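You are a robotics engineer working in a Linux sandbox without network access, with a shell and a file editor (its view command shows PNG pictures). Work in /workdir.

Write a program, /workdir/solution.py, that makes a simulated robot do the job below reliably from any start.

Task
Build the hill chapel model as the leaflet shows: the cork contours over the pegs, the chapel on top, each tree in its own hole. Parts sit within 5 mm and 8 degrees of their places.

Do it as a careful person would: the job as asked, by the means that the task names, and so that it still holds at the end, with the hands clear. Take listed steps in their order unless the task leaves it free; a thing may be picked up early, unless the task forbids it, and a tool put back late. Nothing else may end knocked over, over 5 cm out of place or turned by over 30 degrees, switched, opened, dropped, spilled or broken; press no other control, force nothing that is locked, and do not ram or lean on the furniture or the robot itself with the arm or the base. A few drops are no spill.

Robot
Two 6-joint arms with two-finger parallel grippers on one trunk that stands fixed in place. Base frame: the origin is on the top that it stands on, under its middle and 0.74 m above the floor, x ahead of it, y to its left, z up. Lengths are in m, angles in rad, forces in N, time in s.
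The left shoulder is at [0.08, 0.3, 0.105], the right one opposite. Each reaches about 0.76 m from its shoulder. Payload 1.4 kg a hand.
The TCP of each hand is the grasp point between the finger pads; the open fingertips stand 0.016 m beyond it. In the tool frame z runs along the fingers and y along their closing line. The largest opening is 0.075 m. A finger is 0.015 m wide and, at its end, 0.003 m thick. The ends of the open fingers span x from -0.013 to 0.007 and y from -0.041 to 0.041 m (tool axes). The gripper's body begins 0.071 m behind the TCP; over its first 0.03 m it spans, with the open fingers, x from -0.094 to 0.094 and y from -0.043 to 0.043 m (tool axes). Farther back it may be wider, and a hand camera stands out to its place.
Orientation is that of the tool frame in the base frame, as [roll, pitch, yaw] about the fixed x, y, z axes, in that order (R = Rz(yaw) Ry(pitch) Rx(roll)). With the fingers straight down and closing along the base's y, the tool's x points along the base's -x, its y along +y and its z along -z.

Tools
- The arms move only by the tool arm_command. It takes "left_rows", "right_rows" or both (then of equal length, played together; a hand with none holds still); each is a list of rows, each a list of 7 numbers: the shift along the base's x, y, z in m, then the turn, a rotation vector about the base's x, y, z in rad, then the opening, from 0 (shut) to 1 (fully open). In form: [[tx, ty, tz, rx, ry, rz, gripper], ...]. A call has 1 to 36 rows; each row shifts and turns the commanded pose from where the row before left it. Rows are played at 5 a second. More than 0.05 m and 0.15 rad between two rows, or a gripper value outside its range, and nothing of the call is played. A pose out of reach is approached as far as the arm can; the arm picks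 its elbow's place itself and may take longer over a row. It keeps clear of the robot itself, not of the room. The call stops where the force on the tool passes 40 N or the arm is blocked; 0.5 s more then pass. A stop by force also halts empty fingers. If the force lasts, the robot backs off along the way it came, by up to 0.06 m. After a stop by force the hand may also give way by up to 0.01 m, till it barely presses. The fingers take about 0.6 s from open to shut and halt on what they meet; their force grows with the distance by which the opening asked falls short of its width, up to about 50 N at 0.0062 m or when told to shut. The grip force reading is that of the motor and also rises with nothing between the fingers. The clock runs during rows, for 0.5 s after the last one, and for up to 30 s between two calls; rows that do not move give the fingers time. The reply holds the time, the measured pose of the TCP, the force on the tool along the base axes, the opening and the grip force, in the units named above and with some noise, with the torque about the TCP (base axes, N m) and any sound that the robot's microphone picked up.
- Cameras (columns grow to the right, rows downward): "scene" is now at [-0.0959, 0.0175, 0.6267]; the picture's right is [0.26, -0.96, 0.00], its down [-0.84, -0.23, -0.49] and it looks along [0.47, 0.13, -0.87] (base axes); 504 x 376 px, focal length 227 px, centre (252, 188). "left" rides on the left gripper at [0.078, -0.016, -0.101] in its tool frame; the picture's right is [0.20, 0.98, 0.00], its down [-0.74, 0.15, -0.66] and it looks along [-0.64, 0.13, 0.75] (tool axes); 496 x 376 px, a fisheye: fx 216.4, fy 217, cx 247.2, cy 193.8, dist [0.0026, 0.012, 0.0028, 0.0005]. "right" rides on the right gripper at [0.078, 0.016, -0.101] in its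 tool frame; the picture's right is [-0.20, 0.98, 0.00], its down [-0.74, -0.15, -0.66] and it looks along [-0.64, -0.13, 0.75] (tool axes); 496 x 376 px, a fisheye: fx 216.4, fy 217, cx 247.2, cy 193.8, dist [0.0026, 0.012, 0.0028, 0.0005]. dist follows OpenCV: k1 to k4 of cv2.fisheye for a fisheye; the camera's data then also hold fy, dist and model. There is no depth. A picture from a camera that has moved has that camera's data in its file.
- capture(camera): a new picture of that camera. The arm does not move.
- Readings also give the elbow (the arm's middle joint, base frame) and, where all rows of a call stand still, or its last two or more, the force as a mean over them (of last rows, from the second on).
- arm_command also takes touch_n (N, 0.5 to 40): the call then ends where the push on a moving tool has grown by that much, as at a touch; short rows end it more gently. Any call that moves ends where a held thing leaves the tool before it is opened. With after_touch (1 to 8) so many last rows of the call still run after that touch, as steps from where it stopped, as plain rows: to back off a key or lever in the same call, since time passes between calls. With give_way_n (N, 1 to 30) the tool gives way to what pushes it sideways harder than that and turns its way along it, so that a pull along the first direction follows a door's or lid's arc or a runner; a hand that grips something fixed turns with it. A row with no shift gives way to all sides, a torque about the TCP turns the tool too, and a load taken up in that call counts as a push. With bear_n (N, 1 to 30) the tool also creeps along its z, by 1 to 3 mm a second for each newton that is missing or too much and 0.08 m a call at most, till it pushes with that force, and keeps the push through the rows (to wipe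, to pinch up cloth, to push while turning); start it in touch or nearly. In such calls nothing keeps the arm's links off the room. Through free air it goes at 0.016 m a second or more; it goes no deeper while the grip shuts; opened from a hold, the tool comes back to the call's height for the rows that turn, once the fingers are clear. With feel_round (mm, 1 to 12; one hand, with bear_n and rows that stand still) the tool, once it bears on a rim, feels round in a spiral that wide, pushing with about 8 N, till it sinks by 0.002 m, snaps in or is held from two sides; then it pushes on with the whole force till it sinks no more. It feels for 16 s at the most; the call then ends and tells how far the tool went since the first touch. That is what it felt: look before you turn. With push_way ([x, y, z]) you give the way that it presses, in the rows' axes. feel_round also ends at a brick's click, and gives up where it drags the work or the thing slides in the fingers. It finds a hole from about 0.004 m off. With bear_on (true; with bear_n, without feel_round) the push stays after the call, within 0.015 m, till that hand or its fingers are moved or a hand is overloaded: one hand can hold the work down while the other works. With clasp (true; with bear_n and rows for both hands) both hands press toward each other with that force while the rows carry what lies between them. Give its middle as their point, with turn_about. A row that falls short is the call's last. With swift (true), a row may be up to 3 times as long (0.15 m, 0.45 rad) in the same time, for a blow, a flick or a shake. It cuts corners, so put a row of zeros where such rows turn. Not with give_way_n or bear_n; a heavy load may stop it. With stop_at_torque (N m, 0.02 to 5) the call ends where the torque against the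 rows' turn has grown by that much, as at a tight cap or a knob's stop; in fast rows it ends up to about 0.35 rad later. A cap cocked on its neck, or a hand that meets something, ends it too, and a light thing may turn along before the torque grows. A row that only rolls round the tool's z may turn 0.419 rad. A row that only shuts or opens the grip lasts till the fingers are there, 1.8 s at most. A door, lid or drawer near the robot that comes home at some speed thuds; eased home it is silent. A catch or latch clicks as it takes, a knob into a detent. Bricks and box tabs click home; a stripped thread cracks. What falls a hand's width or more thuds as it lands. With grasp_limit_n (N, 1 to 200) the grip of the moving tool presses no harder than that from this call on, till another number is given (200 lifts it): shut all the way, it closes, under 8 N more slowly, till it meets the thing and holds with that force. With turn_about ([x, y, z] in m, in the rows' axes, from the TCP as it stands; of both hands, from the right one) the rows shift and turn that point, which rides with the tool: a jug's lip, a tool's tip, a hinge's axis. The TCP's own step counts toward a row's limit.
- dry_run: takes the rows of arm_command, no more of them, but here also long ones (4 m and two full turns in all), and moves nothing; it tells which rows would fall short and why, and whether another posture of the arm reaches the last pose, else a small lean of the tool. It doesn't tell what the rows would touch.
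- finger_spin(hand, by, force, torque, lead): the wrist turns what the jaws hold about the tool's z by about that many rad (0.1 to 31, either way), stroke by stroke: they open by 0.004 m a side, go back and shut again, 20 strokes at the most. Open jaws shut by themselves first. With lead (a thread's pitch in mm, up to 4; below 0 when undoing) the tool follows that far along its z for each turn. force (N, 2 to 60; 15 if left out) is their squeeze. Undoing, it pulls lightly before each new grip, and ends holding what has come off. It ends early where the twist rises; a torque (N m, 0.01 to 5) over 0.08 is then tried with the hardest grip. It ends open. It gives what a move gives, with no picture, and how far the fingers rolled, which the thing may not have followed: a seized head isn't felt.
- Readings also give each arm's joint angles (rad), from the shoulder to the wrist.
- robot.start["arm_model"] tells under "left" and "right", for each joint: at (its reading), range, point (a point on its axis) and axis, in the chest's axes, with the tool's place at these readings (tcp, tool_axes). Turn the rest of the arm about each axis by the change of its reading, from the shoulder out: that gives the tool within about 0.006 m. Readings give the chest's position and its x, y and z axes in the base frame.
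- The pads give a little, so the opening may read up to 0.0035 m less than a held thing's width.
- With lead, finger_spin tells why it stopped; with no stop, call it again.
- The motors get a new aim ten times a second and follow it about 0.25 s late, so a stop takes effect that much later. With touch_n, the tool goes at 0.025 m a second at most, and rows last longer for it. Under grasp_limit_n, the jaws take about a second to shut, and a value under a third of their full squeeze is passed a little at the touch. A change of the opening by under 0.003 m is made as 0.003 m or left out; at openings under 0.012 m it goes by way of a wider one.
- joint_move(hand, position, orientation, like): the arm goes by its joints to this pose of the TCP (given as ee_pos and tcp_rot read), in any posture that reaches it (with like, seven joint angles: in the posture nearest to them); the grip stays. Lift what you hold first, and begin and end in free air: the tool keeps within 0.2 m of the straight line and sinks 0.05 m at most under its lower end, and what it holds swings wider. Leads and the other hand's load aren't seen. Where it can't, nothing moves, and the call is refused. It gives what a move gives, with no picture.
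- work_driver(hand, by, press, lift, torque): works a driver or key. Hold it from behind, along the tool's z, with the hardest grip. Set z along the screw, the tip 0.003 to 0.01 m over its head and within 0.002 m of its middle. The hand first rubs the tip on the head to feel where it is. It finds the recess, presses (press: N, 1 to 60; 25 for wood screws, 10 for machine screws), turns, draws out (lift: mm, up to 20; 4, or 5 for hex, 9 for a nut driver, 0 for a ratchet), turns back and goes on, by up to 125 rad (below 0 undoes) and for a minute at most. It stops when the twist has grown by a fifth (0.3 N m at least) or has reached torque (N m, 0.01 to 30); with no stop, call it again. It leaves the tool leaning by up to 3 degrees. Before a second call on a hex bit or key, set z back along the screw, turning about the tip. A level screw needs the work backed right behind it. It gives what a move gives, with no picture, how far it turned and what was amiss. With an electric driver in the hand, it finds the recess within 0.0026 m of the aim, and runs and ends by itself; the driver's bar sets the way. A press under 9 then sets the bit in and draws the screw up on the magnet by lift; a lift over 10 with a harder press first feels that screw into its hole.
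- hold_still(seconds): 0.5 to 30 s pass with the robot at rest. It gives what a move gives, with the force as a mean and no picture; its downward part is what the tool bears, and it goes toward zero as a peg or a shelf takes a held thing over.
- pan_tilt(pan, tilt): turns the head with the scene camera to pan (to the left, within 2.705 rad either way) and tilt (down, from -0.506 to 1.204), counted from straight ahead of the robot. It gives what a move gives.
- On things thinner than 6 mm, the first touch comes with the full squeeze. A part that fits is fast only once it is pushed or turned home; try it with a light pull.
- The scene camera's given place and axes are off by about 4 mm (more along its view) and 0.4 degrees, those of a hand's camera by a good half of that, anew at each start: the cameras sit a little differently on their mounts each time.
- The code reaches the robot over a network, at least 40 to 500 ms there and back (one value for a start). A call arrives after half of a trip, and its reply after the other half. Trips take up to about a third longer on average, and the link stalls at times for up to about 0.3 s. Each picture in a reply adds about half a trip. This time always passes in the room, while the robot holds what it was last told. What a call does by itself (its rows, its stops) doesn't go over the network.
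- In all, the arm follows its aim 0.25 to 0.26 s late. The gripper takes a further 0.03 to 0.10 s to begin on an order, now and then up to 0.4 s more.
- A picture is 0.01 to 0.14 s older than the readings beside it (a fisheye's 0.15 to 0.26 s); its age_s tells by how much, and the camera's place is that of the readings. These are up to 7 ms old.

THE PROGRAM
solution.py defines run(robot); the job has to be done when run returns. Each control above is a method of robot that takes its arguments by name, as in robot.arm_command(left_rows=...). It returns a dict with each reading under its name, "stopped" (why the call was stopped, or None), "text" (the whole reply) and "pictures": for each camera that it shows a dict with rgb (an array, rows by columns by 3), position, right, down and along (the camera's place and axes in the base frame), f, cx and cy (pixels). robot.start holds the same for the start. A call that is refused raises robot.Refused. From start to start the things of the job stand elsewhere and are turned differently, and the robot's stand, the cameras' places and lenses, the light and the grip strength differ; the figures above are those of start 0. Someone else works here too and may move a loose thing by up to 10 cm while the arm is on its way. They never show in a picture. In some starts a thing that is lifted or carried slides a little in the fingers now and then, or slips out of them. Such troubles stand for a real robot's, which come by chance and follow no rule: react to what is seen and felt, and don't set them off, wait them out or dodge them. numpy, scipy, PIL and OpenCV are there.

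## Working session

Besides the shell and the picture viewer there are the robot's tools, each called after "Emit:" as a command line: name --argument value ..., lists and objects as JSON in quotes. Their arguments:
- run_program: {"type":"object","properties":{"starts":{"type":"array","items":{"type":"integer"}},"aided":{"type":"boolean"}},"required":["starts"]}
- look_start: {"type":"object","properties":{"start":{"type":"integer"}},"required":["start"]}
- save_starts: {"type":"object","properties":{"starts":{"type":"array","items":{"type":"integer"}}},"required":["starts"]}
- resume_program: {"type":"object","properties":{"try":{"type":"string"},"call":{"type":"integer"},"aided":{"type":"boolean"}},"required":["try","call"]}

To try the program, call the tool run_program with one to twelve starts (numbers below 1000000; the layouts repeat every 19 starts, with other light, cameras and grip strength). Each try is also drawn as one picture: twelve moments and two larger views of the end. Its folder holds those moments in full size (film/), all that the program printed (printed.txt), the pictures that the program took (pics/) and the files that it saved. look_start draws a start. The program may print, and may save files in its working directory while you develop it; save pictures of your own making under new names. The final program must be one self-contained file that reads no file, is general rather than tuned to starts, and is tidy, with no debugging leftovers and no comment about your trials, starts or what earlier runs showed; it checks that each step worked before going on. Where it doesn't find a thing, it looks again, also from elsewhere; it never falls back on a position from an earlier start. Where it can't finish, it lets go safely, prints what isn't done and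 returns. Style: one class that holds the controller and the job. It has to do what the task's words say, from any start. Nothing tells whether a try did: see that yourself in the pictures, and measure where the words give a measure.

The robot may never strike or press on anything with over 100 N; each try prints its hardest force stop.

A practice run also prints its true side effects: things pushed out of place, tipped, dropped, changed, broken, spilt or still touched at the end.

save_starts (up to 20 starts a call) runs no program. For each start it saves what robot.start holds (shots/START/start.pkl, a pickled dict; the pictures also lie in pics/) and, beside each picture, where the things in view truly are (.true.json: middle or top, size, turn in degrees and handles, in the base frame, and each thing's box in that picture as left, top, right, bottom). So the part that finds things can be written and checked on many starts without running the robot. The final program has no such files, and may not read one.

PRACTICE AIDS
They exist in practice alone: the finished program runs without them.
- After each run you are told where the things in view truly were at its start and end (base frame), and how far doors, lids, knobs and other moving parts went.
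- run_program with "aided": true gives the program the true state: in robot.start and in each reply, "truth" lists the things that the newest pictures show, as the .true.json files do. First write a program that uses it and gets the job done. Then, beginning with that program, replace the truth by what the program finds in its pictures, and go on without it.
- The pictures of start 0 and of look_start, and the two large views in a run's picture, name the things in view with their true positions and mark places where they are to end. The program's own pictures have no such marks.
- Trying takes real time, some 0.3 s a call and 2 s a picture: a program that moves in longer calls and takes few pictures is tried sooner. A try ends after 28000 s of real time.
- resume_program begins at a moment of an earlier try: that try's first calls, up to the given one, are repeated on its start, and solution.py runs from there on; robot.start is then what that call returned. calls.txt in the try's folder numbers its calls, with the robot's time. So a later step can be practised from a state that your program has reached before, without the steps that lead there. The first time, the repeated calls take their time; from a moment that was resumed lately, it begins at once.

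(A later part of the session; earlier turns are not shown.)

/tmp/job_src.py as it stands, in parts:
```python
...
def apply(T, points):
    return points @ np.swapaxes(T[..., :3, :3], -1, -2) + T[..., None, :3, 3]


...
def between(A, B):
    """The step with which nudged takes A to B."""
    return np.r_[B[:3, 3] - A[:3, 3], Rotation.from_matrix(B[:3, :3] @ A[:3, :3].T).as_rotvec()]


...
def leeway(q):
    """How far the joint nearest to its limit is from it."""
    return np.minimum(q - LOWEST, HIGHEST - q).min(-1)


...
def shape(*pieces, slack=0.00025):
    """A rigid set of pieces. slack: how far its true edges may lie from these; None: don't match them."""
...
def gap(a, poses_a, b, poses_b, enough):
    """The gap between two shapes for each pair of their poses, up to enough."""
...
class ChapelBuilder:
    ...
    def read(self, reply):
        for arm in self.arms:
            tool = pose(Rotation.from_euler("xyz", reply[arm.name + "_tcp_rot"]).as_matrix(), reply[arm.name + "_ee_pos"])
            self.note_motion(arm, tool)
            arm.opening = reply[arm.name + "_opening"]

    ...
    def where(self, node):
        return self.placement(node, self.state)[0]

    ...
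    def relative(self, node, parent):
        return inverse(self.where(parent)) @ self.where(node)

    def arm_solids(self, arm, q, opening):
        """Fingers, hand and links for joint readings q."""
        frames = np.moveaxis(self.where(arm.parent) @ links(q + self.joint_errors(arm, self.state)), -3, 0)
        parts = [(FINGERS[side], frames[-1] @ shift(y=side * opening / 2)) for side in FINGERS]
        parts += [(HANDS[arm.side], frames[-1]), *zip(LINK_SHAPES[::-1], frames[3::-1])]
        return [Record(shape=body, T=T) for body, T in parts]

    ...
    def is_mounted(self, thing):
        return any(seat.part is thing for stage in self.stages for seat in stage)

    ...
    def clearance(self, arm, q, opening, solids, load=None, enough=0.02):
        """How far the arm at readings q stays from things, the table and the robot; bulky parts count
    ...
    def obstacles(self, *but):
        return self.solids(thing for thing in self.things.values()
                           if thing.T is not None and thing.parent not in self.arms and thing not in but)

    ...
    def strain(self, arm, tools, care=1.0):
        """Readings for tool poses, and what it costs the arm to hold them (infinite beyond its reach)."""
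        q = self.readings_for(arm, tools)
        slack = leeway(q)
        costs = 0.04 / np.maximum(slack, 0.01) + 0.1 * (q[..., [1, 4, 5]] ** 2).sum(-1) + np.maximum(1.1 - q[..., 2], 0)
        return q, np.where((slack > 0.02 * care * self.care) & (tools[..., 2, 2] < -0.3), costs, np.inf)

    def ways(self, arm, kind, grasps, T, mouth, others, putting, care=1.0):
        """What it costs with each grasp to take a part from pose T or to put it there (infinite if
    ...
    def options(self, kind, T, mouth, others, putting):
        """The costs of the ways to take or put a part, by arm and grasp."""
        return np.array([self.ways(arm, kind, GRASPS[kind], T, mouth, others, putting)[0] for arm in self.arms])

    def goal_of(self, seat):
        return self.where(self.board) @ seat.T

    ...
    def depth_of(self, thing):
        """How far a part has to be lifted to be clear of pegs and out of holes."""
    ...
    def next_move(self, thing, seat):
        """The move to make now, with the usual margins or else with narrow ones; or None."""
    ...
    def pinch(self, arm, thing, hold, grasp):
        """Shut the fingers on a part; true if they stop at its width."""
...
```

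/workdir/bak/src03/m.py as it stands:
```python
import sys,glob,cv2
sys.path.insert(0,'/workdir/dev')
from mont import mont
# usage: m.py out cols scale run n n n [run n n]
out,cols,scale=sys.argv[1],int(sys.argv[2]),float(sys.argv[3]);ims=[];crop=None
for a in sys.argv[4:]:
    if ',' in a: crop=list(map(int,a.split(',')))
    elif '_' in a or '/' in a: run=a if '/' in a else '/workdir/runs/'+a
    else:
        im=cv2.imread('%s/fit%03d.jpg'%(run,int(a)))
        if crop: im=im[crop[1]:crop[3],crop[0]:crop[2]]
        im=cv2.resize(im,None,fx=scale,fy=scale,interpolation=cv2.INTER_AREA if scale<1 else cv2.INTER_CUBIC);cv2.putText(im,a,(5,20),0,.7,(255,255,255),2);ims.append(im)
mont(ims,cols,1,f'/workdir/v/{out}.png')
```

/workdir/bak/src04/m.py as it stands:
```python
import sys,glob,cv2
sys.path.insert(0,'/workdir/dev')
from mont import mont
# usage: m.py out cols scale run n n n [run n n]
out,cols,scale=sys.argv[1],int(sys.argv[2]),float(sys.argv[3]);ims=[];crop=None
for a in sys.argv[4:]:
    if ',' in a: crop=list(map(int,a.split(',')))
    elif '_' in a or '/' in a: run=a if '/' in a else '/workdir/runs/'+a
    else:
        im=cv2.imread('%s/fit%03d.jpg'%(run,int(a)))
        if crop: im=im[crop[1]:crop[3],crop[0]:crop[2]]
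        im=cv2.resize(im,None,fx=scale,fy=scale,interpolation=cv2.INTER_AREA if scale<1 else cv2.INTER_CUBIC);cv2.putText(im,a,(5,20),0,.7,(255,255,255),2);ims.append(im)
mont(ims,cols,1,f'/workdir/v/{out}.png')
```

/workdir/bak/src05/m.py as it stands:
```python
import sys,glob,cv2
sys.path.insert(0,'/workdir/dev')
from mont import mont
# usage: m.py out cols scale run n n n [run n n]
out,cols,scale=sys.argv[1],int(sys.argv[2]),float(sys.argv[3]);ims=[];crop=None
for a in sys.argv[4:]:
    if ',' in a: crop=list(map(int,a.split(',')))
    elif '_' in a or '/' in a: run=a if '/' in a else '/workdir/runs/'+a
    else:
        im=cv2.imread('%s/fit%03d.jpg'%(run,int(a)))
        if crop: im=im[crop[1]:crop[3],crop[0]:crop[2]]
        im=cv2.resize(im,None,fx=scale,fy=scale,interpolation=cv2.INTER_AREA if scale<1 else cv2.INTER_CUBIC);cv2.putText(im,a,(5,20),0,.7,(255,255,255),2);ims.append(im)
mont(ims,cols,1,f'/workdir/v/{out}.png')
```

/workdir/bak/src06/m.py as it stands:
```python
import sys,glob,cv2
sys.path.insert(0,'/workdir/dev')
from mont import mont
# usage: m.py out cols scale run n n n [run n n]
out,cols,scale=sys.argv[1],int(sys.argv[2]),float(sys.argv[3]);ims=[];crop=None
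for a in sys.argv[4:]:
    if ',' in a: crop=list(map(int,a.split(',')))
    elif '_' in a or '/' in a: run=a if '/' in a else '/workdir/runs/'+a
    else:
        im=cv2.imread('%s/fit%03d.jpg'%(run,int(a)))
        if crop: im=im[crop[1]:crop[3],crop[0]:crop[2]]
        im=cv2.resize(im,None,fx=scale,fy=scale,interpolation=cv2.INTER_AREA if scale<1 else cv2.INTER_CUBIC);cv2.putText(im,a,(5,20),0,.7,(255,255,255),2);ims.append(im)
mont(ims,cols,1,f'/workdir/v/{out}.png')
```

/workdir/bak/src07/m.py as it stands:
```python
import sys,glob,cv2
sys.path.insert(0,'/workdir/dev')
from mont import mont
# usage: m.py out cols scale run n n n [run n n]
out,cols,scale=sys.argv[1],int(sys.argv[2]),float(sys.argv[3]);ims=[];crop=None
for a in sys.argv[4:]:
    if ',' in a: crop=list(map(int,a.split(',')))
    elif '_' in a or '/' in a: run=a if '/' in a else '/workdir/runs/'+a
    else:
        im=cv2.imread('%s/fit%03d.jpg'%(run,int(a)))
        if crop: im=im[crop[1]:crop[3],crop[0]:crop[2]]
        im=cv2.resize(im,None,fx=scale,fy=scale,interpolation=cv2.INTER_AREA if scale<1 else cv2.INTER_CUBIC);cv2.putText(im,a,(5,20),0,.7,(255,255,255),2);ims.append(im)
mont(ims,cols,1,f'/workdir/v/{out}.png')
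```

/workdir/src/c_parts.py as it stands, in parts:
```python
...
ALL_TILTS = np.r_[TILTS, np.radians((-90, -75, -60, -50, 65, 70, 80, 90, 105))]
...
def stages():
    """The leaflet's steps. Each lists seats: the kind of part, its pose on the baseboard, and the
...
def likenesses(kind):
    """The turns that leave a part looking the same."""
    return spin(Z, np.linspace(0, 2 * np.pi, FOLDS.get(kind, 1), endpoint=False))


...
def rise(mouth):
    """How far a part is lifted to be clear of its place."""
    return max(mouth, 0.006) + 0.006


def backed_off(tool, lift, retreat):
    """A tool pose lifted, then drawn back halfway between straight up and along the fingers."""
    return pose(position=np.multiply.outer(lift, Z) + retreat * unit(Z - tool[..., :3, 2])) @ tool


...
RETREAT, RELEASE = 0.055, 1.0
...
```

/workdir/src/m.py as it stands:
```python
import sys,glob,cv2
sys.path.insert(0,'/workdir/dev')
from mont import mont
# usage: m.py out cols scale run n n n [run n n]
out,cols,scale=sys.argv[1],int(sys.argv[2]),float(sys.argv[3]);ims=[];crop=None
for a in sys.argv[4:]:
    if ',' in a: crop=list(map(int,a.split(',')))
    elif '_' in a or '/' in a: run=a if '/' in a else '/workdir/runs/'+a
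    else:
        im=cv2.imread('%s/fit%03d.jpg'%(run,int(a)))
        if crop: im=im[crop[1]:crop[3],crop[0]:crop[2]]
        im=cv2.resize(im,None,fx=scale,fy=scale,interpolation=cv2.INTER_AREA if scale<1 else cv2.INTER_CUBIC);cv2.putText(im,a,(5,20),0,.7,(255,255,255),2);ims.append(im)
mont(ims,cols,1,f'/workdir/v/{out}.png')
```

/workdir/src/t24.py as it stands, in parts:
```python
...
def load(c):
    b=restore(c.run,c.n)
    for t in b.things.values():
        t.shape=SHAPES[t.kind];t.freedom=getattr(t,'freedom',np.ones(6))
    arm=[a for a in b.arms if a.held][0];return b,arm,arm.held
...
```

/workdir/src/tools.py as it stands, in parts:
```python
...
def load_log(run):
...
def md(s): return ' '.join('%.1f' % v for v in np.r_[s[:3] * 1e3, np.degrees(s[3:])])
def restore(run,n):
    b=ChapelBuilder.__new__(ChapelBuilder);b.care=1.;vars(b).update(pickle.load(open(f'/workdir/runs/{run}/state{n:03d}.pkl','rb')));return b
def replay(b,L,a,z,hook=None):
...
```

View /workdir/runs/024_start115/film.png

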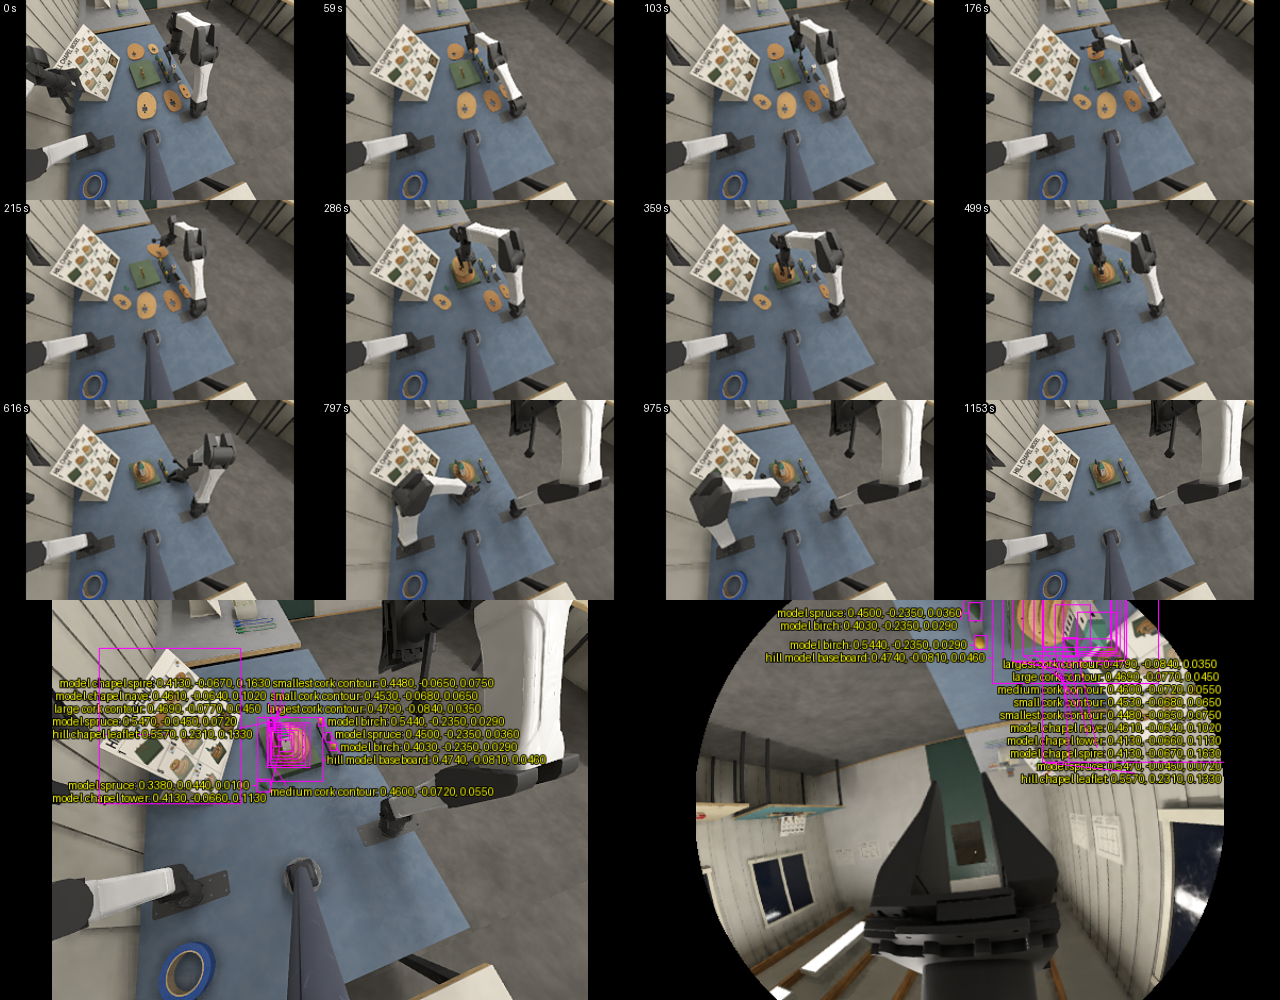

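```bash
cd /workdir/src; cat tools.py; ls ../runs/024_start115/*.pkl; cat t34.py; cat mk.sh x2.py
```

```text
import sys,pickle,json,glob,time,os
sys.path.insert(0,'/workdir/dev')
from mont import mont
PARTS=sorted(glob.glob('/workdir/src/[a-f]_*.py'))
def source(): return ''.join(open(p).read() for p in PARTS)
open('/tmp/job_src.py','w').write(source())
exec(compile(source(),'/tmp/job_src.py','exec'))
np.set_printoptions(precision=4,suppress=True,linewidth=170)
def gam(a,g=.75): return (255*(a/255.)**g).astype(np.uint8)[:,:,::-1].copy()
def short(n): return n.replace('model ','').replace(' cork contour','').replace('chapel ','').replace('hill ','')
def truth_of(i):
    t={}
    for f in sorted(glob.glob(f'/workdir/shots/{i}/**/*.true.json',recursive=True)):
        j=json.load(open(f));j=j['things'] if isinstance(j,dict) else j
        for x in j: t[(x['name'],tuple(x['centre']))]=x
    return list(t.values())
def true_poses(th):
    out={};trees=[]
    for t in th:
        n=short(t['name'])
        if n not in SHAPES: continue
        T=spin(Z,np.radians(t['yaw']));m=SHAPES[n].middle*[1,1,0] if n!='leaflet' else np.zeros(3)
        T[:3,3]=np.r_[t['centre'][:2],t['foot_top_z'][0]]-T[:3,:3]@m
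        if n in('spruce','birch'): trees.append((t['centre'][0],n,T))
        else: out[n]=T
    trees.sort(key=lambda a:a[0])
    if len(trees)>=4 and [t[1] for t in trees[:4]]==['spruce','birch','spruce','spruce']:
        d=trees[3][2][:3,3]-trees[0][2][:3,3];R=shift(*trees[2][2][:2,3])@spin(Z,np.arctan2(d[1],d[0]));out['rack']=R
        for n,x in RACK_ROW.items(): out[n]=R@shift(x,0,.004)
    return out
def yaw_of(T): return np.degrees(np.arctan2(T[1,0],T[0,0]))
def err(name,T,U):
    f=360/FOLDS.get(name.split()[0],1);m=SHAPES[name.split()[0]].middle[None]
    return np.r_[(apply(T,m)-apply(U,m))[0]*1e3,(yaw_of(T)-yaw_of(U)+f/2)%f-f/2]
def draw(pic,scale=2):
    im=cv2.resize(gam(pic.rgb),None,fx=scale,fy=scale,interpolation=cv2.INTER_CUBIC)
    for u,x,n in zip((pic.edges.pixel+.5)*scale-.5,pic.errors,pic.edges.noise):
        cv2.circle(im,tuple(np.round(u*16).astype(int)),8*scale//1,(255,0,0) if np.isnan(x) else (0,255,0) if abs(x)<2*n else (0,0,255),-1,cv2.LINE_AA,4)
    return im
def wire(pic,solids,scale=2,im=None,col=(0,255,255)):
    if im is None: im=cv2.resize(gam(pic.rgb),None,fx=scale,fy=scale,interpolation=cv2.INTER_CUBIC)
    for s in solids:
        for p in s.shape.pieces:
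          for q in (p,*p.holes):
            P=along(apply(s.T,q.starts),apply(s.T,q.ends),np.full(len(q.starts),12))[0];u=project(pic,P).reshape(-1,12,2)
            for l in u:
                if in_frame(pic,l).any() and abs(l).max()<2000: cv2.polylines(im,[np.round(((l+.5)*scale-.5)*16).astype(np.int32)],False,col,1,cv2.LINE_AA,4)
    return im
def start_of(i): return pickle.load(open(f'/workdir/shots/{i}/start.pkl','rb'))
def load_log(run):
    d=glob.glob(f'/workdir/runs/{run}*')[0];L=pickle.load(open(d+'/log.pkl','rb'))
    files=sorted([f for f in glob.glob(d+'/pics/*.png') if not os.path.basename(f).startswith('000_')],key=lambda f:int(os.path.basename(f).split('_')[0]))
    for n,(name,kw,r) in enumerate(L):
        for cam,p in r['pictures'].items():
            f=f'{d}/pics/000_{cam}.png' if n==0 else files.pop(0)
            assert f.endswith(cam+'.png'),(f,cam,n)
            p['rgb']=cv2.imread(f)[:,:,::-1].copy()
    return L
def all_truth(L):
    t={}
    for _,_,r in L:
        for x in r.get('truth',[]): t[(x['name'],tuple(x['centre']))]=x
    return list(t.values())
def replay_survey(run,known=None):
    L=load_log(run);b=ChapelBuilder(Record(start=L[0][2]));U=true_poses(all_truth(L));pics=[]
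    for n,T in U.items():
        if known is None or n in known: b.put_node(b.things[n],None,T,FLAT*np.repeat([.002,.02],3))
    for name,kw,r in L[1:]:
        if name=='capture':
            c=kw['camera'];cam=b.scene if c=='scene' else [a for a in b.arms if a.name==c][0].camera
            pics.append(b.absorb(r['pictures'][c],cam))
        else: b.read(r)
    return b,U,pics
def md(s): return ' '.join('%.1f' % v for v in np.r_[s[:3] * 1e3, np.degrees(s[3:])])
def restore(run,n):
    b=ChapelBuilder.__new__(ChapelBuilder);b.care=1.;vars(b).update(pickle.load(open(f'/workdir/runs/{run}/state{n:03d}.pkl','rb')));return b
def replay(b,L,a,z,hook=None):
    for n in range(a+1,z+1):
        name,kw,r=L[n]
        if name=='capture':
            c=kw['camera'];cam=b.scene if c=='scene' else [a for a in b.arms if a.name==c][0].camera
            if c!='scene' and cam.parent.held: b.loosen(cam.parent.held,SLIDE)
            if c!='scene': b.note_motion(cam.parent,given_pose(r['pictures'][c])@inverse(cam.T))
            pic=b.absorb(r['pictures'][c],cam)
            if hook: hook(n,pic,r)
        else: b.read(r)
../runs/024_start115/log.pkl
../runs/024_start115/state009.pkl
../runs/024_start115/state020.pkl
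../runs/024_start115/state028.pkl
../runs/024_start115/state043.pkl
../runs/024_start115/state059.pkl
../runs/024_start115/state070.pkl
../runs/024_start115/state082.pkl
../runs/024_start115/state098.pkl
../runs/024_start115/state108.pkl
../runs/024_start115/state119.pkl
../runs/024_start115/state128.pkl
../runs/024_start115/state144.pkl
../runs/024_start115/state155.pkl
../runs/024_start115/state164.pkl
../runs/024_start115/state180.pkl
../runs/024_start115/state191.pkl
../runs/024_start115/state206.pkl
../runs/024_start115/state219.pkl
../runs/024_start115/state228.pkl
../runs/024_start115/state244.pkl
../runs/024_start115/state253.pkl
../runs/024_start115/state265.pkl
../runs/024_start115/state267.pkl
../runs/024_start115/state276.pkl
../runs/024_start115/state291.pkl
../runs/024_start115/state301.pkl
../runs/024_start115/state333.pkl
../runs/024_start115/state345.pkl
../runs/024_start115/state351.pkl
../runs/024_start115/state353.pkl
../runs/024_start115/state355.pkl
../runs/024_start115/state357.pkl
../runs/024_start115/state368.pkl
../runs/024_start115/state374.pkl
../runs/024_start115/state376.pkl
../runs/024_start115/state388.pkl
../runs/024_start115/state399.pkl
../runs/024_start115/state411.pkl
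../runs/024_start115/state421.pkl
../runs/024_start115/state432.pkl
../runs/024_start115/state443.pkl
../runs/024_start115/state454.pkl
../runs/024_start115/state463.pkl
../runs/024_start115/state474.pkl
../runs/024_start115/state485.pkl
../runs/024_start115/state497.pkl
# plan through synthetic layouts: t34.py tag first last [step]
from t4 import *
def base():
    if os.path.exists('/tmp/lay.pkl'): return pickle.load(open('/tmp/lay.pkl','rb'))
    Us=[true_poses(truth_of(i)) for i in range(19)];masks={}
    for d in sorted(glob.glob('/workdir/runs/016*')):
        s=int(d.split('start')[1])%19;b=restore(os.path.basename(d),int(sorted(glob.glob(d+'/state*'))[1][-7:-4]))
        m=masks.setdefault(s in(1,14),[]);m.append((b.table,b.bare))
    masks={k:(np.mean([x[0] for x in v],0)>=.5,np.mean([x[1] for x in v],0)>=.3) for k,v in masks.items()}
    pickle.dump((Us,masks),open('/tmp/lay.pkl','wb'));return Us,masks
Us,masks=base();S0=start_of(0)
def layout(seed):
    r=np.random.default_rng(seed);front=seed%5==4 if seed>=19 else seed in(1,14)
    b=ChapelBuilder(Record(start=S0));b.table,b.bare=masks[front]
    for a in b.arms: a.q=a.parked;a.causes[:]=0
    R=Us[1 if front else 0]['rack'];U={'rack':R};fixed=b.robot_solids(parked=True)[-1:]
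    for n in ['baseboard','leaflet',*OUTLINES,'nave','tower','spire']:
        for k in range(400):
            V=Us[r.integers(19)];m=SHAPES[n].middle*(1,1,0)
            T=shift(*r.normal(0,.012,2))@R@inverse(V['rack'])@V[n]@shift(*m)@spin(Z,r.normal(0,.1))@shift(*-m)
            if all(gap(SHAPES[n],T[None],SHAPES[o],W,.008)[0]>=.008 for o,W in U.items()) and gap(SHAPES[n],T[None],STAND,np.eye(4),.003)[0]>0 and norm(apply(T,SHAPES[n].corners)[:,:2]-(.06,-.3),axis=1).min()>.06: break
        U[n]=T
    if seed<19: U={n:T for n,T in Us[seed].items() if ' ' not in n}
    for n,T in U.items(): b.put_node(b.things[n],None,T,FLAT*.001)
    for n,x in RACK_ROW.items(): b.put_node(b.things[n],b.rack,shift(x,0,.004),FLAT*.001)
    for t in b.sure_things():
        f=grown(hull_of(np.c_[cells_at(apply(b.where(t),t.shape.corners))]),.012);b.table=hull_of(np.argwhere(b.table|f&(t.kind!='leaflet')));b.bare=b.bare|f&(t.kind in GRASPS)
    return b,r
def through(b,r,label,trees=False):
    line=[]
    def do(m):
        t=m.thing;T=b.where(t);noise=lambda T,s:nudged(T,r.normal(0,1,6)*FLAT*np.repeat([s,10*s],3))
        if m.tow: U=noise(T@m.tow.end,.005);line.append('tow %s(%d)'%(t.name,norm((U-T)[:2,3])*1e3));b.put_node(t,None,U,FLAT*.001)
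        elif m.spot is not None: line.append('%s>%s(%.1f)'%(t.name,m.spot[:2,3].round(2),m.hardship));b.put_node(t,None,noise(m.spot,.002),FLAT*.001)
        else:
            b.put_node(t,b.board,m.seat.T,SNUG);m.seat.part=t
            if m.hardship>4: line.append('%s hard %.1f'%(t.name,m.hardship))
    for st in b.stages[:None if trees else -1]:
        for _ in st:
            t,seat=b.choose([s for s in st if not s.part])
            for k in range(10):
                m=b.next_move(t,seat)
                if b.care<1: line.append("narrow")
                if m is None: break
                do(m)
                if seat.part: break
            if not seat.part:
                line.append(t.name+(' LOOP' if m else ' NOPLAN'));pickle.dump(({k:v for k,v in vars(b).items() if k!='robot'},t.name),open(f'/tmp/fail_{label}_{t.name}.pkl','wb'))
            b.put_node(t,b.board,seat.T,SNUG);seat.part=t
    return line
def failure(seed,name):
    b=ChapelBuilder.__new__(ChapelBuilder);vars(b).update(pickle.load(open(f'/tmp/fail_{seed}_{name}.pkl','rb'))[0]);t=b.things[name];return b,t,b.seat_of(t)
if __name__=='__main__':
  for i in eval(sys.argv[1]):
    b,r=layout(i);t0=time.time()
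    print(i,' | '.join(through(b,r,i,len(sys.argv)>2)),'%.0fs'%(time.time()-t0),flush=True)
#!/bin/bash
cd /workdir/src; cat [a-f]_*.py dbg.py $1 > /workdir/solution.py; python3 -m py_compile /workdir/solution.py


def run(robot):
    R = Recorder(robot)
    try:
        Traced(R).build()
    except Exception:
        traceback.print_exc(file=LOG); print(traceback.format_exc()[-400:])
    finally:
        R.save()
```

```bash
cd /workdir/src; export OMP_NUM_THREADS=1; cat > t60.py <<'E'
from tools import *
b=restore('024_start115',333)
print('board',md(between(np.eye(4),b.where(b.board))),'rack',md(between(np.eye(4),b.where(b.rack))))
t=b.things['spruce 3'];arm=b.arms[1]
for seat in b.stages[-1]:
  if seat.part: continue
  print(seat.name,b.goal_of(seat)[:3,3])
  for t in [x for x in b.things.values() if x.kind==seat.kind and not b.is_mounted(x)]:
    for care in (1,.3):
        b.care=care
        takes=b.takes(t);puts=b.options(t.kind,b.goal_of(seat),seat.mouth,b.obstacles(t),True)
        print(' ',t.name,care)
        for a in range(2): print('   ',a,' '.join('%d:%.1f/%.1f'%(np.degrees(ti),x,y) for ti,x,y in zip(ALL_TILTS,takes[a],puts[a]) if np.isfinite(y)))
E
python3 t60.py; python3 - <<'E'
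import pickle
s=pickle.load(open('/workdir/shots/1/start.pkl','rb'))
print(s['arm_model']['right'])
E
```

```text
board 433.5 -66.3 0.0 0.0 0.0 3.5 rack 449.1 -236.6 0.0 0.0 0.0 0.3
spruce at (0.139, -0.025) [ 0.5738 -0.0825  0.03  ]
  spruce 2 1
    0 
    1 29:0.6/2.4
  spruce 2 0.3
    0 50:inf/3.2 55:inf/3.1 59:inf/3.5
    1 29:0.6/2.2 35:0.7/1.0 40:0.8/1.5 45:0.9/1.3 50:1.2/1.3 55:1.6/2.7 -50:4.6/8.9
  spruce 3 1
    0 
    1 29:0.5/2.4
  spruce 3 0.3
    0 50:inf/3.2 55:inf/3.1 59:inf/3.5
    1 29:0.5/2.2 35:0.7/1.0 40:0.8/1.5 45:1.1/1.3 50:1.2/1.3 55:1.5/2.7 59:inf/2.7 -50:4.6/8.9 65:inf/2.6
birch at (0.049, -0.086) [ 0.4873 -0.1489  0.03  ]
  birch 1 1
    0 
    1 -29:3.5/3.9 -25:3.3/3.7 -20:3.2/3.6 -14:3.0/3.5 -10:2.9/4.2 14:0.3/1.0 20:0.3/0.6 25:0.4/0.5 29:0.5/0.5 35:0.6/0.6 40:0.8/0.7 45:0.9/0.9 50:1.1/1.1 55:1.3/1.2 59:1.8/1.4 65:inf/1.9
  birch 1 0.3
    0 50:1.0/1.7 55:1.1/1.6 59:1.5/1.8
    1 -29:3.5/3.9 -25:3.3/3.7 -20:3.2/3.6 -14:3.0/3.5 -10:2.9/4.2 14:0.3/1.0 20:0.3/0.6 25:0.4/0.5 29:0.5/0.5 35:0.6/0.6 40:0.8/0.7 45:0.9/0.9 50:1.1/1.1 55:1.3/1.2 59:1.6/1.4 65:inf/1.9 70:inf/2.2
  birch 2 1
    0 
    1 -29:3.9/3.9 -25:4.0/3.7 -20:5.1/3.6 -14:inf/3.5 -10:inf/4.2 14:inf/1.0 20:0.7/0.6 25:0.4/0.5 29:0.4/0.5 35:0.5/0.6 40:0.7/0.7 45:0.8/0.9 50:1.1/1.1 55:1.3/1.2 59:1.7/1.4 65:inf/1.9
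  birch 2 0.3
    0 50:inf/1.7 55:inf/1.6 59:inf/1.8
    1 -29:3.9/3.9 -25:4.0/3.7 -20:5.1/3.6 -14:inf/3.5 -10:inf/4.2 14:inf/1.0 20:0.7/0.6 25:0.4/0.5 29:0.4/0.5 35:0.5/0.6 40:0.7/0.7 45:0.8/0.9 50:1.1/1.1 55:1.3/1.2 59:1.6/1.4 65:inf/1.9 70:inf/2.2
spruce at (0.088, -0.050) [ 0.5246 -0.111   0.04  ]
  spruce 2 1
    0 
    1 -29:3.6/4.2 -25:3.4/4.1 -20:3.2/4.5
  spruce 2 0.3
    0 
    1 -29:3.6/4.2 -25:3.4/4.1 -20:3.2/4.5 25:0.4/1.6 29:0.6/1.5 35:0.7/1.8 40:0.8/2.1 45:0.9/2.3 50:1.2/2.5 55:1.6/2.5 59:inf/2.5 65:inf/2.5
  spruce 3 1
    0 
    1 -29:3.6/4.2 -25:3.4/4.1 -20:3.3/4.5
  spruce 3 0.3
    0 
    1 -29:3.6/4.2 -25:3.4/4.1 -20:3.3/4.5 25:0.4/1.6 29:0.5/1.5 35:0.7/1.8 40:0.8/2.1 45:1.1/2.3 50:1.2/2.5 55:1.5/2.5 59:inf/2.5 65:inf/2.5
birch at (-0.018, -0.061) [ 0.419  -0.1288  0.04  ]
  birch 1 1
    0 50:1.0/2.1 55:1.1/1.8 59:inf/1.8 65:inf/1.9 70:inf/2.2
    1 -29:3.5/3.7 -25:3.3/3.6 -20:3.2/3.5 -14:3.0/3.5 -10:2.9/3.7 29:0.5/1.0 35:0.6/0.7 40:0.8/0.8 45:0.9/1.0 50:1.1/1.2 55:1.3/1.4 59:1.8/1.6 65:inf/1.8 70:inf/2.6
  birch 1 0.3
    0 50:1.0/1.9 55:1.1/1.8 59:1.5/1.8 65:inf/1.9 70:inf/2.2
    1 -29:3.5/3.7 -25:3.3/3.6 -20:3.2/3.5 -14:3.0/3.4 -10:2.9/3.6 -5:2.9/5.6 10:0.3/1.2 14:0.3/0.8 20:0.3/0.7 25:0.4/0.6 29:0.5/0.7 35:0.6/0.7 40:0.8/0.8 45:0.9/1.0 50:1.1/1.2 55:1.3/1.4 59:1.6/1.6 -50:4.5/5.4 65:inf/1.8 70:inf/2.6
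  birch 2 1
    0 50:inf/2.1 55:inf/1.8 59:inf/1.8 65:inf/1.9 70:inf/2.2
    1 -29:3.9/3.7 -25:4.0/3.6 -20:5.1/3.5 -14:inf/3.5 -10:inf/3.7 29:0.4/1.0 35:0.5/0.7 40:0.7/0.8 45:0.8/1.0 50:1.1/1.2 55:1.3/1.4 59:1.7/1.6 65:inf/1.9 70:inf/2.6
  birch 2 0.3
    0 50:inf/1.9 55:inf/1.8 59:inf/1.8 65:inf/1.9 70:inf/2.2
    1 -29:3.9/3.7 -25:4.0/3.6 -20:5.1/3.5 -14:inf/3.4 -10:inf/3.6 -5:inf/5.6 10:inf/1.2 14:inf/0.8 20:0.7/0.7 25:0.4/0.6 29:0.4/0.7 35:0.5/0.7 40:0.7/0.8 45:0.8/1.0 50:1.1/1.2 55:1.3/1.4 59:1.6/1.6 65:inf/1.8 70:inf/2.6
{'at': [0.00873, 0.44576, 0.0, 1.28386, 1.42977, 1.56364, 0.00838], 'range': [[-2.58309, 3.01942], [-1.53589, 2.05949], [0.0, 0.0], [0.03491, 3.05433], [-1.53589, 1.53589], [0.03491, 3.10669], [-2.05949, 2.05949]], 'point': [[0.06, -0.3, -0.0409], [0.08, -0.2998, 0.0], [0.08, -0.2998, 0.0], [0.1938, -0.2988, 0.2382], [0.4452, -0.2966, 0.2587], [0.4834, -0.2963, 0.184], [0.4433, -0.2964, 0.1494]], 'axis': [[0.0, 0.0, 1.0], [-0.0087, 1.0, 0.0], [0.0, 0.0, 0.0], [-0.0087, 1.0, 0.0], [-0.0087, 1.0, 0.0], [-0.9998, -0.0087, 0.0179], [-0.0179, 0.007, -0.9998]], 'slides': [False, False, False, False, False, False, False], 'tcp': [0.3969, -0.2955, 0.0193], 'tool_axes': [[-0.9998, -0.0004, 0.0179], [-0.0002, 1.0, 0.007], [-0.0179, 0.007, -0.9998]]}
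```

```bash
cd /workdir/src; export OMP_NUM_THREADS=1; cat > t61.py <<'E'
from tools import *
L=load_log('024_start115')
b=restore('024_start115',333)
t=b.things['spruce 3'];arm=b.arms[1];seat=b.stages[-1][0]
m=b.next_move(t,seat);print(b.care)
cost,turn=b.ways(arm,t.kind,m.grasp,b.where(t),b.depth_of(t),b.obstacles(t),False,.3)
hold=turn[0]@m.grasp.T[0]
replay(b,L,333,341)
b.drive=lambda *a,**k:(b.read(L[342][2]),True)[1]
print(b.pinch(arm,t,hold,m.grasp));b.read(L[343][2])
H=b.relative(arm,t);print(md(between(hold,H)))
def detail(H):
    T=b.goal_of(seat)@likenesses(t.kind);tools=T@H;lift=rise(seat.mouth)
    steps = [tools, backed_off(tools, lift / 2, 0), *[backed_off(tools, lift, RETREAT * share) for share in (0, 0.5, 1)]]
    q,s=b.strain(arm,np.array(steps),0)
    for k in range(24):
        if leeway(q[:,k]).min()>-.25:
            print(k,'lee',leeway(q[:,k]).round(2),'q',(q[0,k]*57.3).round(),'gaps',np.array([b.clearance(arm,q[i,[k]],.028,b.obstacles(),None,.008)[0] for i in range(5)])*1e3)
detail(hold);print();detail(H)
E
python3 t61.py
```

```text
1.0
True
1.3 0.0 1.4 -0.3 -0.1 -0.3
0 lee [ 0.3   0.25  0.2   0.07 -0.22] q [ 25.  53.  43.  56. -11.  17.] gaps [-12.5604 -12.5604  -9.9303 -13.868  -10.0378]
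1 lee [0.37 0.33 0.28 0.19 0.04] q [24. 51. 47. 52. -3.  3.] gaps [0.8838 4.075  4.3614 8.     8.    ]
2 lee [ 0.36  0.32  0.27  0.17 -0.01] q [ 22.  52.  46.  53.   6. -11.] gaps [-0.5374  6.4982  8.      8.      8.    ]
3 lee [ 0.25  0.2   0.13 -0.05 -0.22] q [ 21.  55.  40.  58.  13. -26.] gaps [-0.538   6.4049  8.      8.      8.    ]
4 lee [-0.09 -0.22 -0.22 -0.22 -0.22] q [ 20.  65.  21.  73.  20. -41.] gaps [-0.5384  5.8698  8.      8.      8.    ]
5 lee [-0.22 -0.22 -0.22 -0.22 -0.22] q [ 19.  69.  13.  82.  26. -58.] gaps [-4.2738 -0.1364  1.4824  8.      8.    ]
6 lee [-0.22 -0.22 -0.22 -0.22 -0.22] q [ 18.  69.  13.  89.  29. -75.] gaps [-5.2088 -5.3661 -4.5618  7.0631  8.    ]
20 lee [-0.22 -0.22 -0.22 -0.22 -0.25] q [ 28.  70.  13.  94. -30.  82.] gaps [-9.1684 -6.1885 -4.4416  3.0917  8.    ]
21 lee [-0.22 -0.22 -0.22 -0.22 -0.22] q [ 28.  69.  13.  87. -28.  65.] gaps [-4.9515 -5.0163  0.1397  8.      8.    ]
22 lee [-0.22 -0.22 -0.22 -0.22 -0.22] q [ 27.  68.  13.  80. -24.  48.] gaps [-1.9259  0.1424  2.1808  8.      8.    ]
23 lee [ 0.1   0.01 -0.2  -0.22 -0.22] q [ 26.  59.  31.  65. -18.  32.] gaps [-10.434   -7.5115  -4.3247  -8.8952  -5.8464]

0 lee [ 0.28  0.23  0.17  0.02 -0.22] q [ 25.  54.  42.  57. -11.  18.] gaps [-13.4184 -13.4     -9.5022 -12.3906 -10.186 ]
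1 lee [ 0.36  0.31  0.26  0.17 -0.  ] q [24. 51. 46. 53. -3.  3.] gaps [0.5312 3.5322 4.506  8.     8.    ]
2 lee [ 0.35  0.3   0.25  0.15 -0.04] q [ 22.  52.  46.  53.   5. -11.] gaps [0.774  6.9386 8.     8.     8.    ]
3 lee [ 0.25  0.19  0.12 -0.06 -0.22] q [ 21.  55.  40.  58.  13. -26.] gaps [0.7739 8.     8.     8.     8.    ]
4 lee [-0.08 -0.22 -0.22 -0.22 -0.22] q [ 20.  64.  21.  72.  20. -41.] gaps [0.7736 6.91   8.     8.     8.    ]
5 lee [-0.22 -0.22 -0.22 -0.22 -0.22] q [ 19.  68.  13.  82.  25. -57.] gaps [-5.2845  1.3463  2.1292  8.      8.    ]
6 lee [-0.22 -0.22 -0.22 -0.22 -0.22] q [ 18.  69.  13.  89.  29. -74.] gaps [-5.032  -5.0312 -4.883   7.0647  8.    ]
21 lee [-0.22 -0.22 -0.22 -0.22 -0.22] q [ 28.  69.  13.  87. -28.  65.] gaps [-4.4189 -4.4967  1.2013  8.      8.    ]
22 lee [-0.22 -0.22 -0.22 -0.22 -0.22] q [ 27.  68.  13.  80. -24.  49.] gaps [-1.5179  0.5613  2.6048  8.      8.    ]
23 lee [ 0.05 -0.07 -0.22 -0.22 -0.22] q [ 26.  61.  29.  67. -18.  33.] gaps [-9.3629 -7.6371 -4.2681 -9.0295 -5.9151]
```

```bash
cd /workdir/src; export OMP_NUM_THREADS=1; python3 m.py c44 2 0.7 024_start115 379 381 388 415; ls ../runs/024_start115/film
```

```text
00_0s.png
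01_59s.png
02_103s.png
03_176s.png
04_215s.png
05_286s.png
06_359s.png
07_499s.png
08_616s.png
09_797s.png
10_975s.png
11_1153s.png
```

View /workdir/v/c44.png

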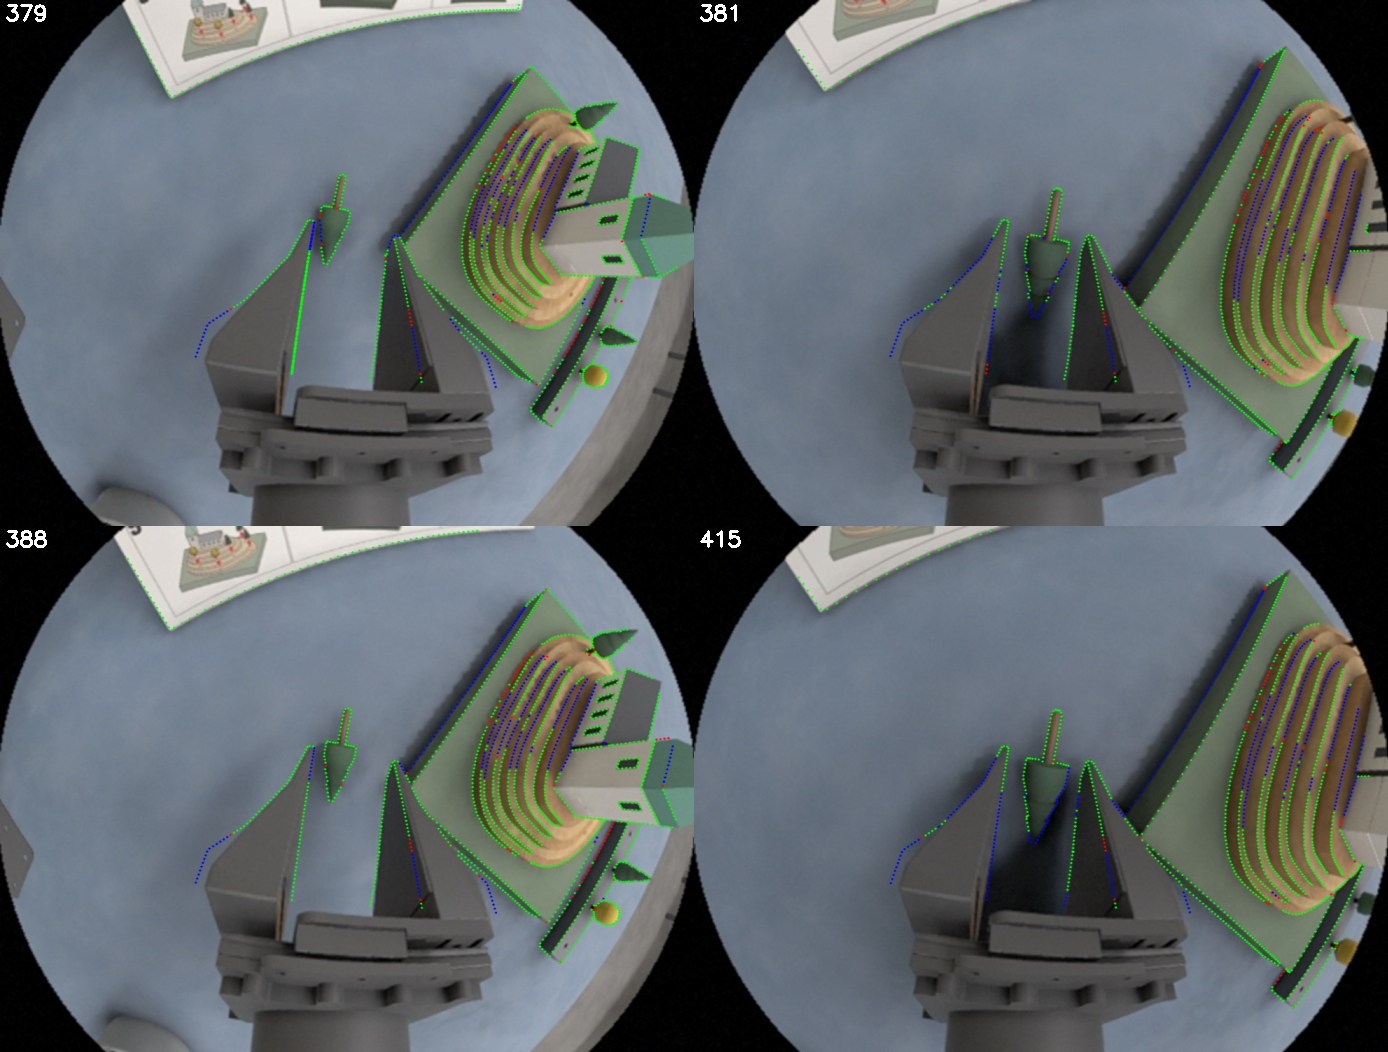

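```bash
cd /workdir/src; export OMP_NUM_THREADS=1; cat > t62.py <<'E'
from tools import *
L=load_log('024_start115')
b=restore('024_start115',376)
arm=b.arms[0];t=b.things['spruce 3']
last=376
for n in (381,383,385,396,408,418,429,440,460):
    replay(b,L,last,n);last=n
    S=b.arm_solids(arm,arm.q[None],arm.opening)
    T=b.where(arm)
    print(n,'tool',(T[:3,3]*1e3).round(1),'z',T[:3,2].round(2),'x',T[:3,0].round(2),'low',[round(apply(s.T,s.shape.corners)[...,2].min()*1e3,1) for s in S[:4]],
      'board',[round(gap(s.shape,s.T,b.board.shape,b.where(b.board),.05)[0]*1e3,1) for s in S[:4]],
      'others',[(o.name,round(min(gap(s.shape,s.T,o.shape,b.where(o),.05)[0] for s in S)*1e3,1)) for o in b.things.values() if min(gap(s.shape,s.T,o.shape,b.where(o),.05)[0] for s in S)<.02], np.array(L[n][2].get('left_wrist_torque',0)),np.array(L[n][2].get('left_contact_force',0)))
E
python3 t62.py
```

```text
381 tool [332.   43.3  27.9] z [ 0.54  0.35 -0.77] x [0.65 0.41 0.64] low [np.float64(13.0), np.float64(13.2), np.float64(13.1), np.float64(88.1)] board [np.float64(11.7), np.float64(45.6), np.float64(33.5), np.float64(50.0)] others [('baseboard', np.float64(11.7)), ('spruce 3', np.float64(6.1))] 0 0
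383 tool [334.3  40.9  23.2] z [ 0.55  0.34 -0.77] x [0.65 0.42 0.64] low [np.float64(8.6), np.float64(8.2), np.float64(8.6), np.float64(85.5)] board [np.float64(9.4), np.float64(43.2), np.float64(31.7), np.float64(50.0)] others [('baseboard', np.float64(9.4)), ('spruce 3', np.float64(5.9))] [-0.12  0.76  0.16] [-0.2 -1.3  6.2]
385 tool [334.   40.7  23.2] z [ 0.54  0.34 -0.77] x [0.65 0.41 0.64] low [np.float64(8.5), np.float64(8.3), np.float64(8.7), np.float64(84.6)] board [np.float64(9.6), np.float64(43.4), np.float64(31.9), np.float64(50.0)] others [('baseboard', np.float64(9.6)), ('spruce 3', np.float64(6.2))] [-0.49  0.5  -0.17] [-0.7  3.6  7.1]
396 tool [334.7  40.2  23.4] z [ 0.48  0.43 -0.76] x [0.56 0.52 0.65] low [np.float64(8.7), np.float64(8.3), np.float64(8.3), np.float64(75.9)] board [np.float64(6.3), np.float64(38.9), np.float64(26.4), np.float64(49.4)] others [('baseboard', np.float64(6.3)), ('spruce 3', np.float64(5.9))] [-0.57  0.39 -0.16] [-1.7  3.8  6.1]
408 tool [332.9  42.3  24. ] z [ 0.6   0.25 -0.76] x [0.7  0.29 0.65] low [np.float64(8.8), np.float64(8.9), np.float64(8.8), np.float64(89.6)] board [np.float64(12.6), np.float64(49.2), np.float64(35.3), np.float64(50.0)] others [('baseboard', np.float64(12.6)), ('spruce 3', np.float64(6.4))] [-0.48  0.78 -0.36] [-2.5  4.9  7.9]
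418 tool [334.   39.7  24.8] z [ 0.55  0.34 -0.76] x [0.64 0.42 0.65] low [np.float64(10.2), np.float64(9.4), np.float64(9.4), np.float64(85.8)] board [np.float64(9.7), np.float64(42.5), np.float64(32.2), np.float64(50.0)] others [('baseboard', np.float64(9.7)), ('spruce 3', np.float64(5.5))] [-0.02  0.01  0.  ] [-0.6  0.4 -0.6]
429 tool [333.3  42.8  24.7] z [ 0.63  0.14 -0.76] x [0.74 0.17 0.65] low [np.float64(9.6), np.float64(9.4), np.float64(9.4), np.float64(84.5)] board [np.float64(15.6), np.float64(50.0), np.float64(42.1), np.float64(50.0)] others [('baseboard', np.float64(15.6)), ('spruce 3', np.float64(5.0))] [-0.33  0.72 -0.43] [-3.6  6.2  8.1]
440 tool [335.3  40.3  23.7] z [ 0.48  0.44 -0.76] x [0.55 0.52 0.65] low [np.float64(8.6), np.float64(8.3), np.float64(8.3), np.float64(75.1)] board [np.float64(5.2), np.float64(38.3), np.float64(25.2), np.float64(48.2)] others [('baseboard', np.float64(5.2)), ('spruce 3', np.float64(5.6))] [-0.56  0.42 -0.22] [-1.9  3.8  6.7]
460 tool [334.   39.5  23.8] z [ 0.54  0.34 -0.77] x [0.65 0.41 0.64] low [np.float64(9.1), np.float64(8.8), np.float64(9.5), np.float64(85.9)] board [np.float64(9.9), np.float64(42.6), np.float64(32.3), np.float64(50.0)] others [('baseboard', np.float64(9.9)), ('spruce 3', np.float64(5.4))] [-0.01 -0.01 -0.01] [-0.5 -0.8 -0.2]
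```

```bash
cd /workdir/src; mkdir -p ../bak/src08 && cp *.py ../bak/src08/; cat ed.py; grep -n "np.clip(.*LOWEST" [a-f]_*.py; grep -n "RETREAT\|spot" [a-f]_*.py dbg.py t34.py x7.py; cat x7.py
```

```text
def sub(f,a,b):
    f='/workdir/src/'+f;s=open(f).read(); assert s.count(a)==1,(f,a,s.count(a)); open(f,'w').write(s.replace(a,b))
def span(f,a,z,b):
    """replace from a up to (not including) z; z=None: to the end"""
    f='/workdir/src/'+f;s=open(f).read(); assert s.count(a)==1,(f,a,s.count(a)); i=s.index(a); j=s.index(z,i) if z else len(s); open(f,'w').write(s[:i]+b+s[j:])
e_move.py:57:        return self.drive(arm, np.clip(self.readings_for(arm, np.array(path[1:])), LOWEST, HIGHEST), pace, **options)
e_move.py:73:            if not self.drive(arm, [np.clip(arm.q + step, LOWEST, HIGHEST)], **options):
e_move.py:81:        aim = np.clip(self.readings_for(arm, T) - force * rise / STIFFNESS, LOWEST, HIGHEST)
e_move.py:113:        return np.clip(options[np.argmax(options[:, 2] > 0.6)], LOWEST, HIGHEST)
c_parts.py:139:RETREAT, RELEASE = 0.055, 1.0
e_plan.py:28:        steps = [tools, backed_off(tools, lift / 2, 0), *[backed_off(tools, lift, RETREAT * share) for share in (0, 0.5, 1)]]
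e_plan.py:159:        """A move that takes a part to its seat, or to a spot on the table on its way; or None."""
e_plan.py:162:        costs, spot = takes + puts + (np.inf if waiting else 0), None
e_plan.py:166:                costs, spot = there, T
e_plan.py:170:        return Record(thing=thing, seat=seat, arm=self.arms[number], grasp=pick_out(grasps, [grasp]), spot=spot,
f_job.py:11:            hover = self.readings_for(arm, backed_off(tool, rise(depth), RETREAT))
f_job.py:69:                    self.put(arm, grasp, move.seat, move.spot)
f_job.py:93:        self.glide(arm, [backed_off(tool, lift, 0), backed_off(tool, lift, RETREAT)], free=False)
f_job.py:118:            arrived = self.travel(arm, self.readings_for(arm, backed_off(tool, rise(mouth), RETREAT)))
f_job.py:180:    def put(self, arm, grasp, seat, spot):
f_job.py:181:        """Put the held part on its seat, or on the table if a spot is given; true once it is let go."""
f_job.py:182:        thing, mouth = arm.held, seat.mouth if spot is None else 0
f_job.py:185:            return self.goal_of(seat) if spot is None else spot
f_job.py:195:        if spot is None:
f_job.py:198:            self.put_node(thing, None, shift(*offset[:2]) @ spot @ how[0], BOUNDS / 2 * (FLAT if spot[2, 2] > 0.9 else 1))
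f_job.py:201:        if spot is None:
f_job.py:240:        spot = self.relay(thing, seat, hold, takes, self.obstacles())[1]
f_job.py:241:        if spot is None or not self.put(arm, grasp, seat, spot):
dbg.py:81:        else: s.robot.say('plan', r.thing.name, r.arm.name, 'at', T[:3, 3] * 1e3, 'z', T[:3, 2], 'hard %.1f' % r.hardship, 'spot', None if r.spot is None else r.spot[:2, 3] * 1e3)
t34.py:34:        elif m.spot is not None: line.append('%s>%s(%.1f)'%(t.name,m.spot[:2,3].round(2),m.hardship));b.put_node(t,None,noise(m.spot,.002),FLAT*.001)


class Dropper(Traced):
    """Practice: opens the fingers on purpose while a part is carried."""
    plan_drops = None
    phase = None

    def pinch(s, arm, thing, hold, grasp):
        ok = super().pinch(arm, thing, hold, grasp)
        s.phase = None
        if ok and thing.name in s.plan_drops:
            s.phase, s.share = s.plan_drops.pop(thing.name)
        return ok

    def drive(s, arm, waypoints, pace=0.012, grip=None, free=True):
        callers = [f.name for f in traceback.extract_stack()[-8:]]
        now = 'lift' if 'withdraw' in callers else 'travel' if 'travel' in callers else 'hover' if 'lower' in callers else None
        if not (arm.held and len(waypoints) and s.phase and now == s.phase):
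            return super().drive(arm, waypoints, pace, grip, free)
        s.phase = None
        q = np.vstack([arm.q, waypoints])
        length = np.r_[0, np.cumsum(norm(np.diff(links(q)[:, -1, :3, 3], axis=0), axis=1))]
        at = s.share * length[-1]
        cut = np.array([np.interp(at, length, column) for column in q.T])
        super().drive(arm, [*q[1:][length[1:] < at], cut], pace, None, free)
        s.robot.say('DROP', arm.held.name, now, 'at', s.middle_of(arm.held) * 1e3)
        super().drive(arm, [], grip=min(arm.width + 0.012, 0.075))
        super().drive(arm, [], grip=0)
        return False


def run(robot):
    R = Recorder(robot)
    random = np.random.default_rng(int(np.asarray(robot.start['pictures']['scene']['rgb']).sum()) + SEED)
    b = Dropper(R)
    names = [random.choice(group) for group in GROUPS]
    b.plan_drops = {str(name): (str(random.choice(['lift', 'travel', 'hover'], p=[0.15, 0.7, 0.15])), random.uniform(0.2, 1)) for name in names}
    R.say('drops', b.plan_drops)
    try:
        b.build()
    except Exception:
        traceback.print_exc(file=LOG); print(traceback.format_exc()[-400:])
    finally:
        R.save()


SEED = 0
GROUPS = [list(OUTLINES), list(OUTLINES), ["nave", "tower", "spire"], list(RACK_ROW)]
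```

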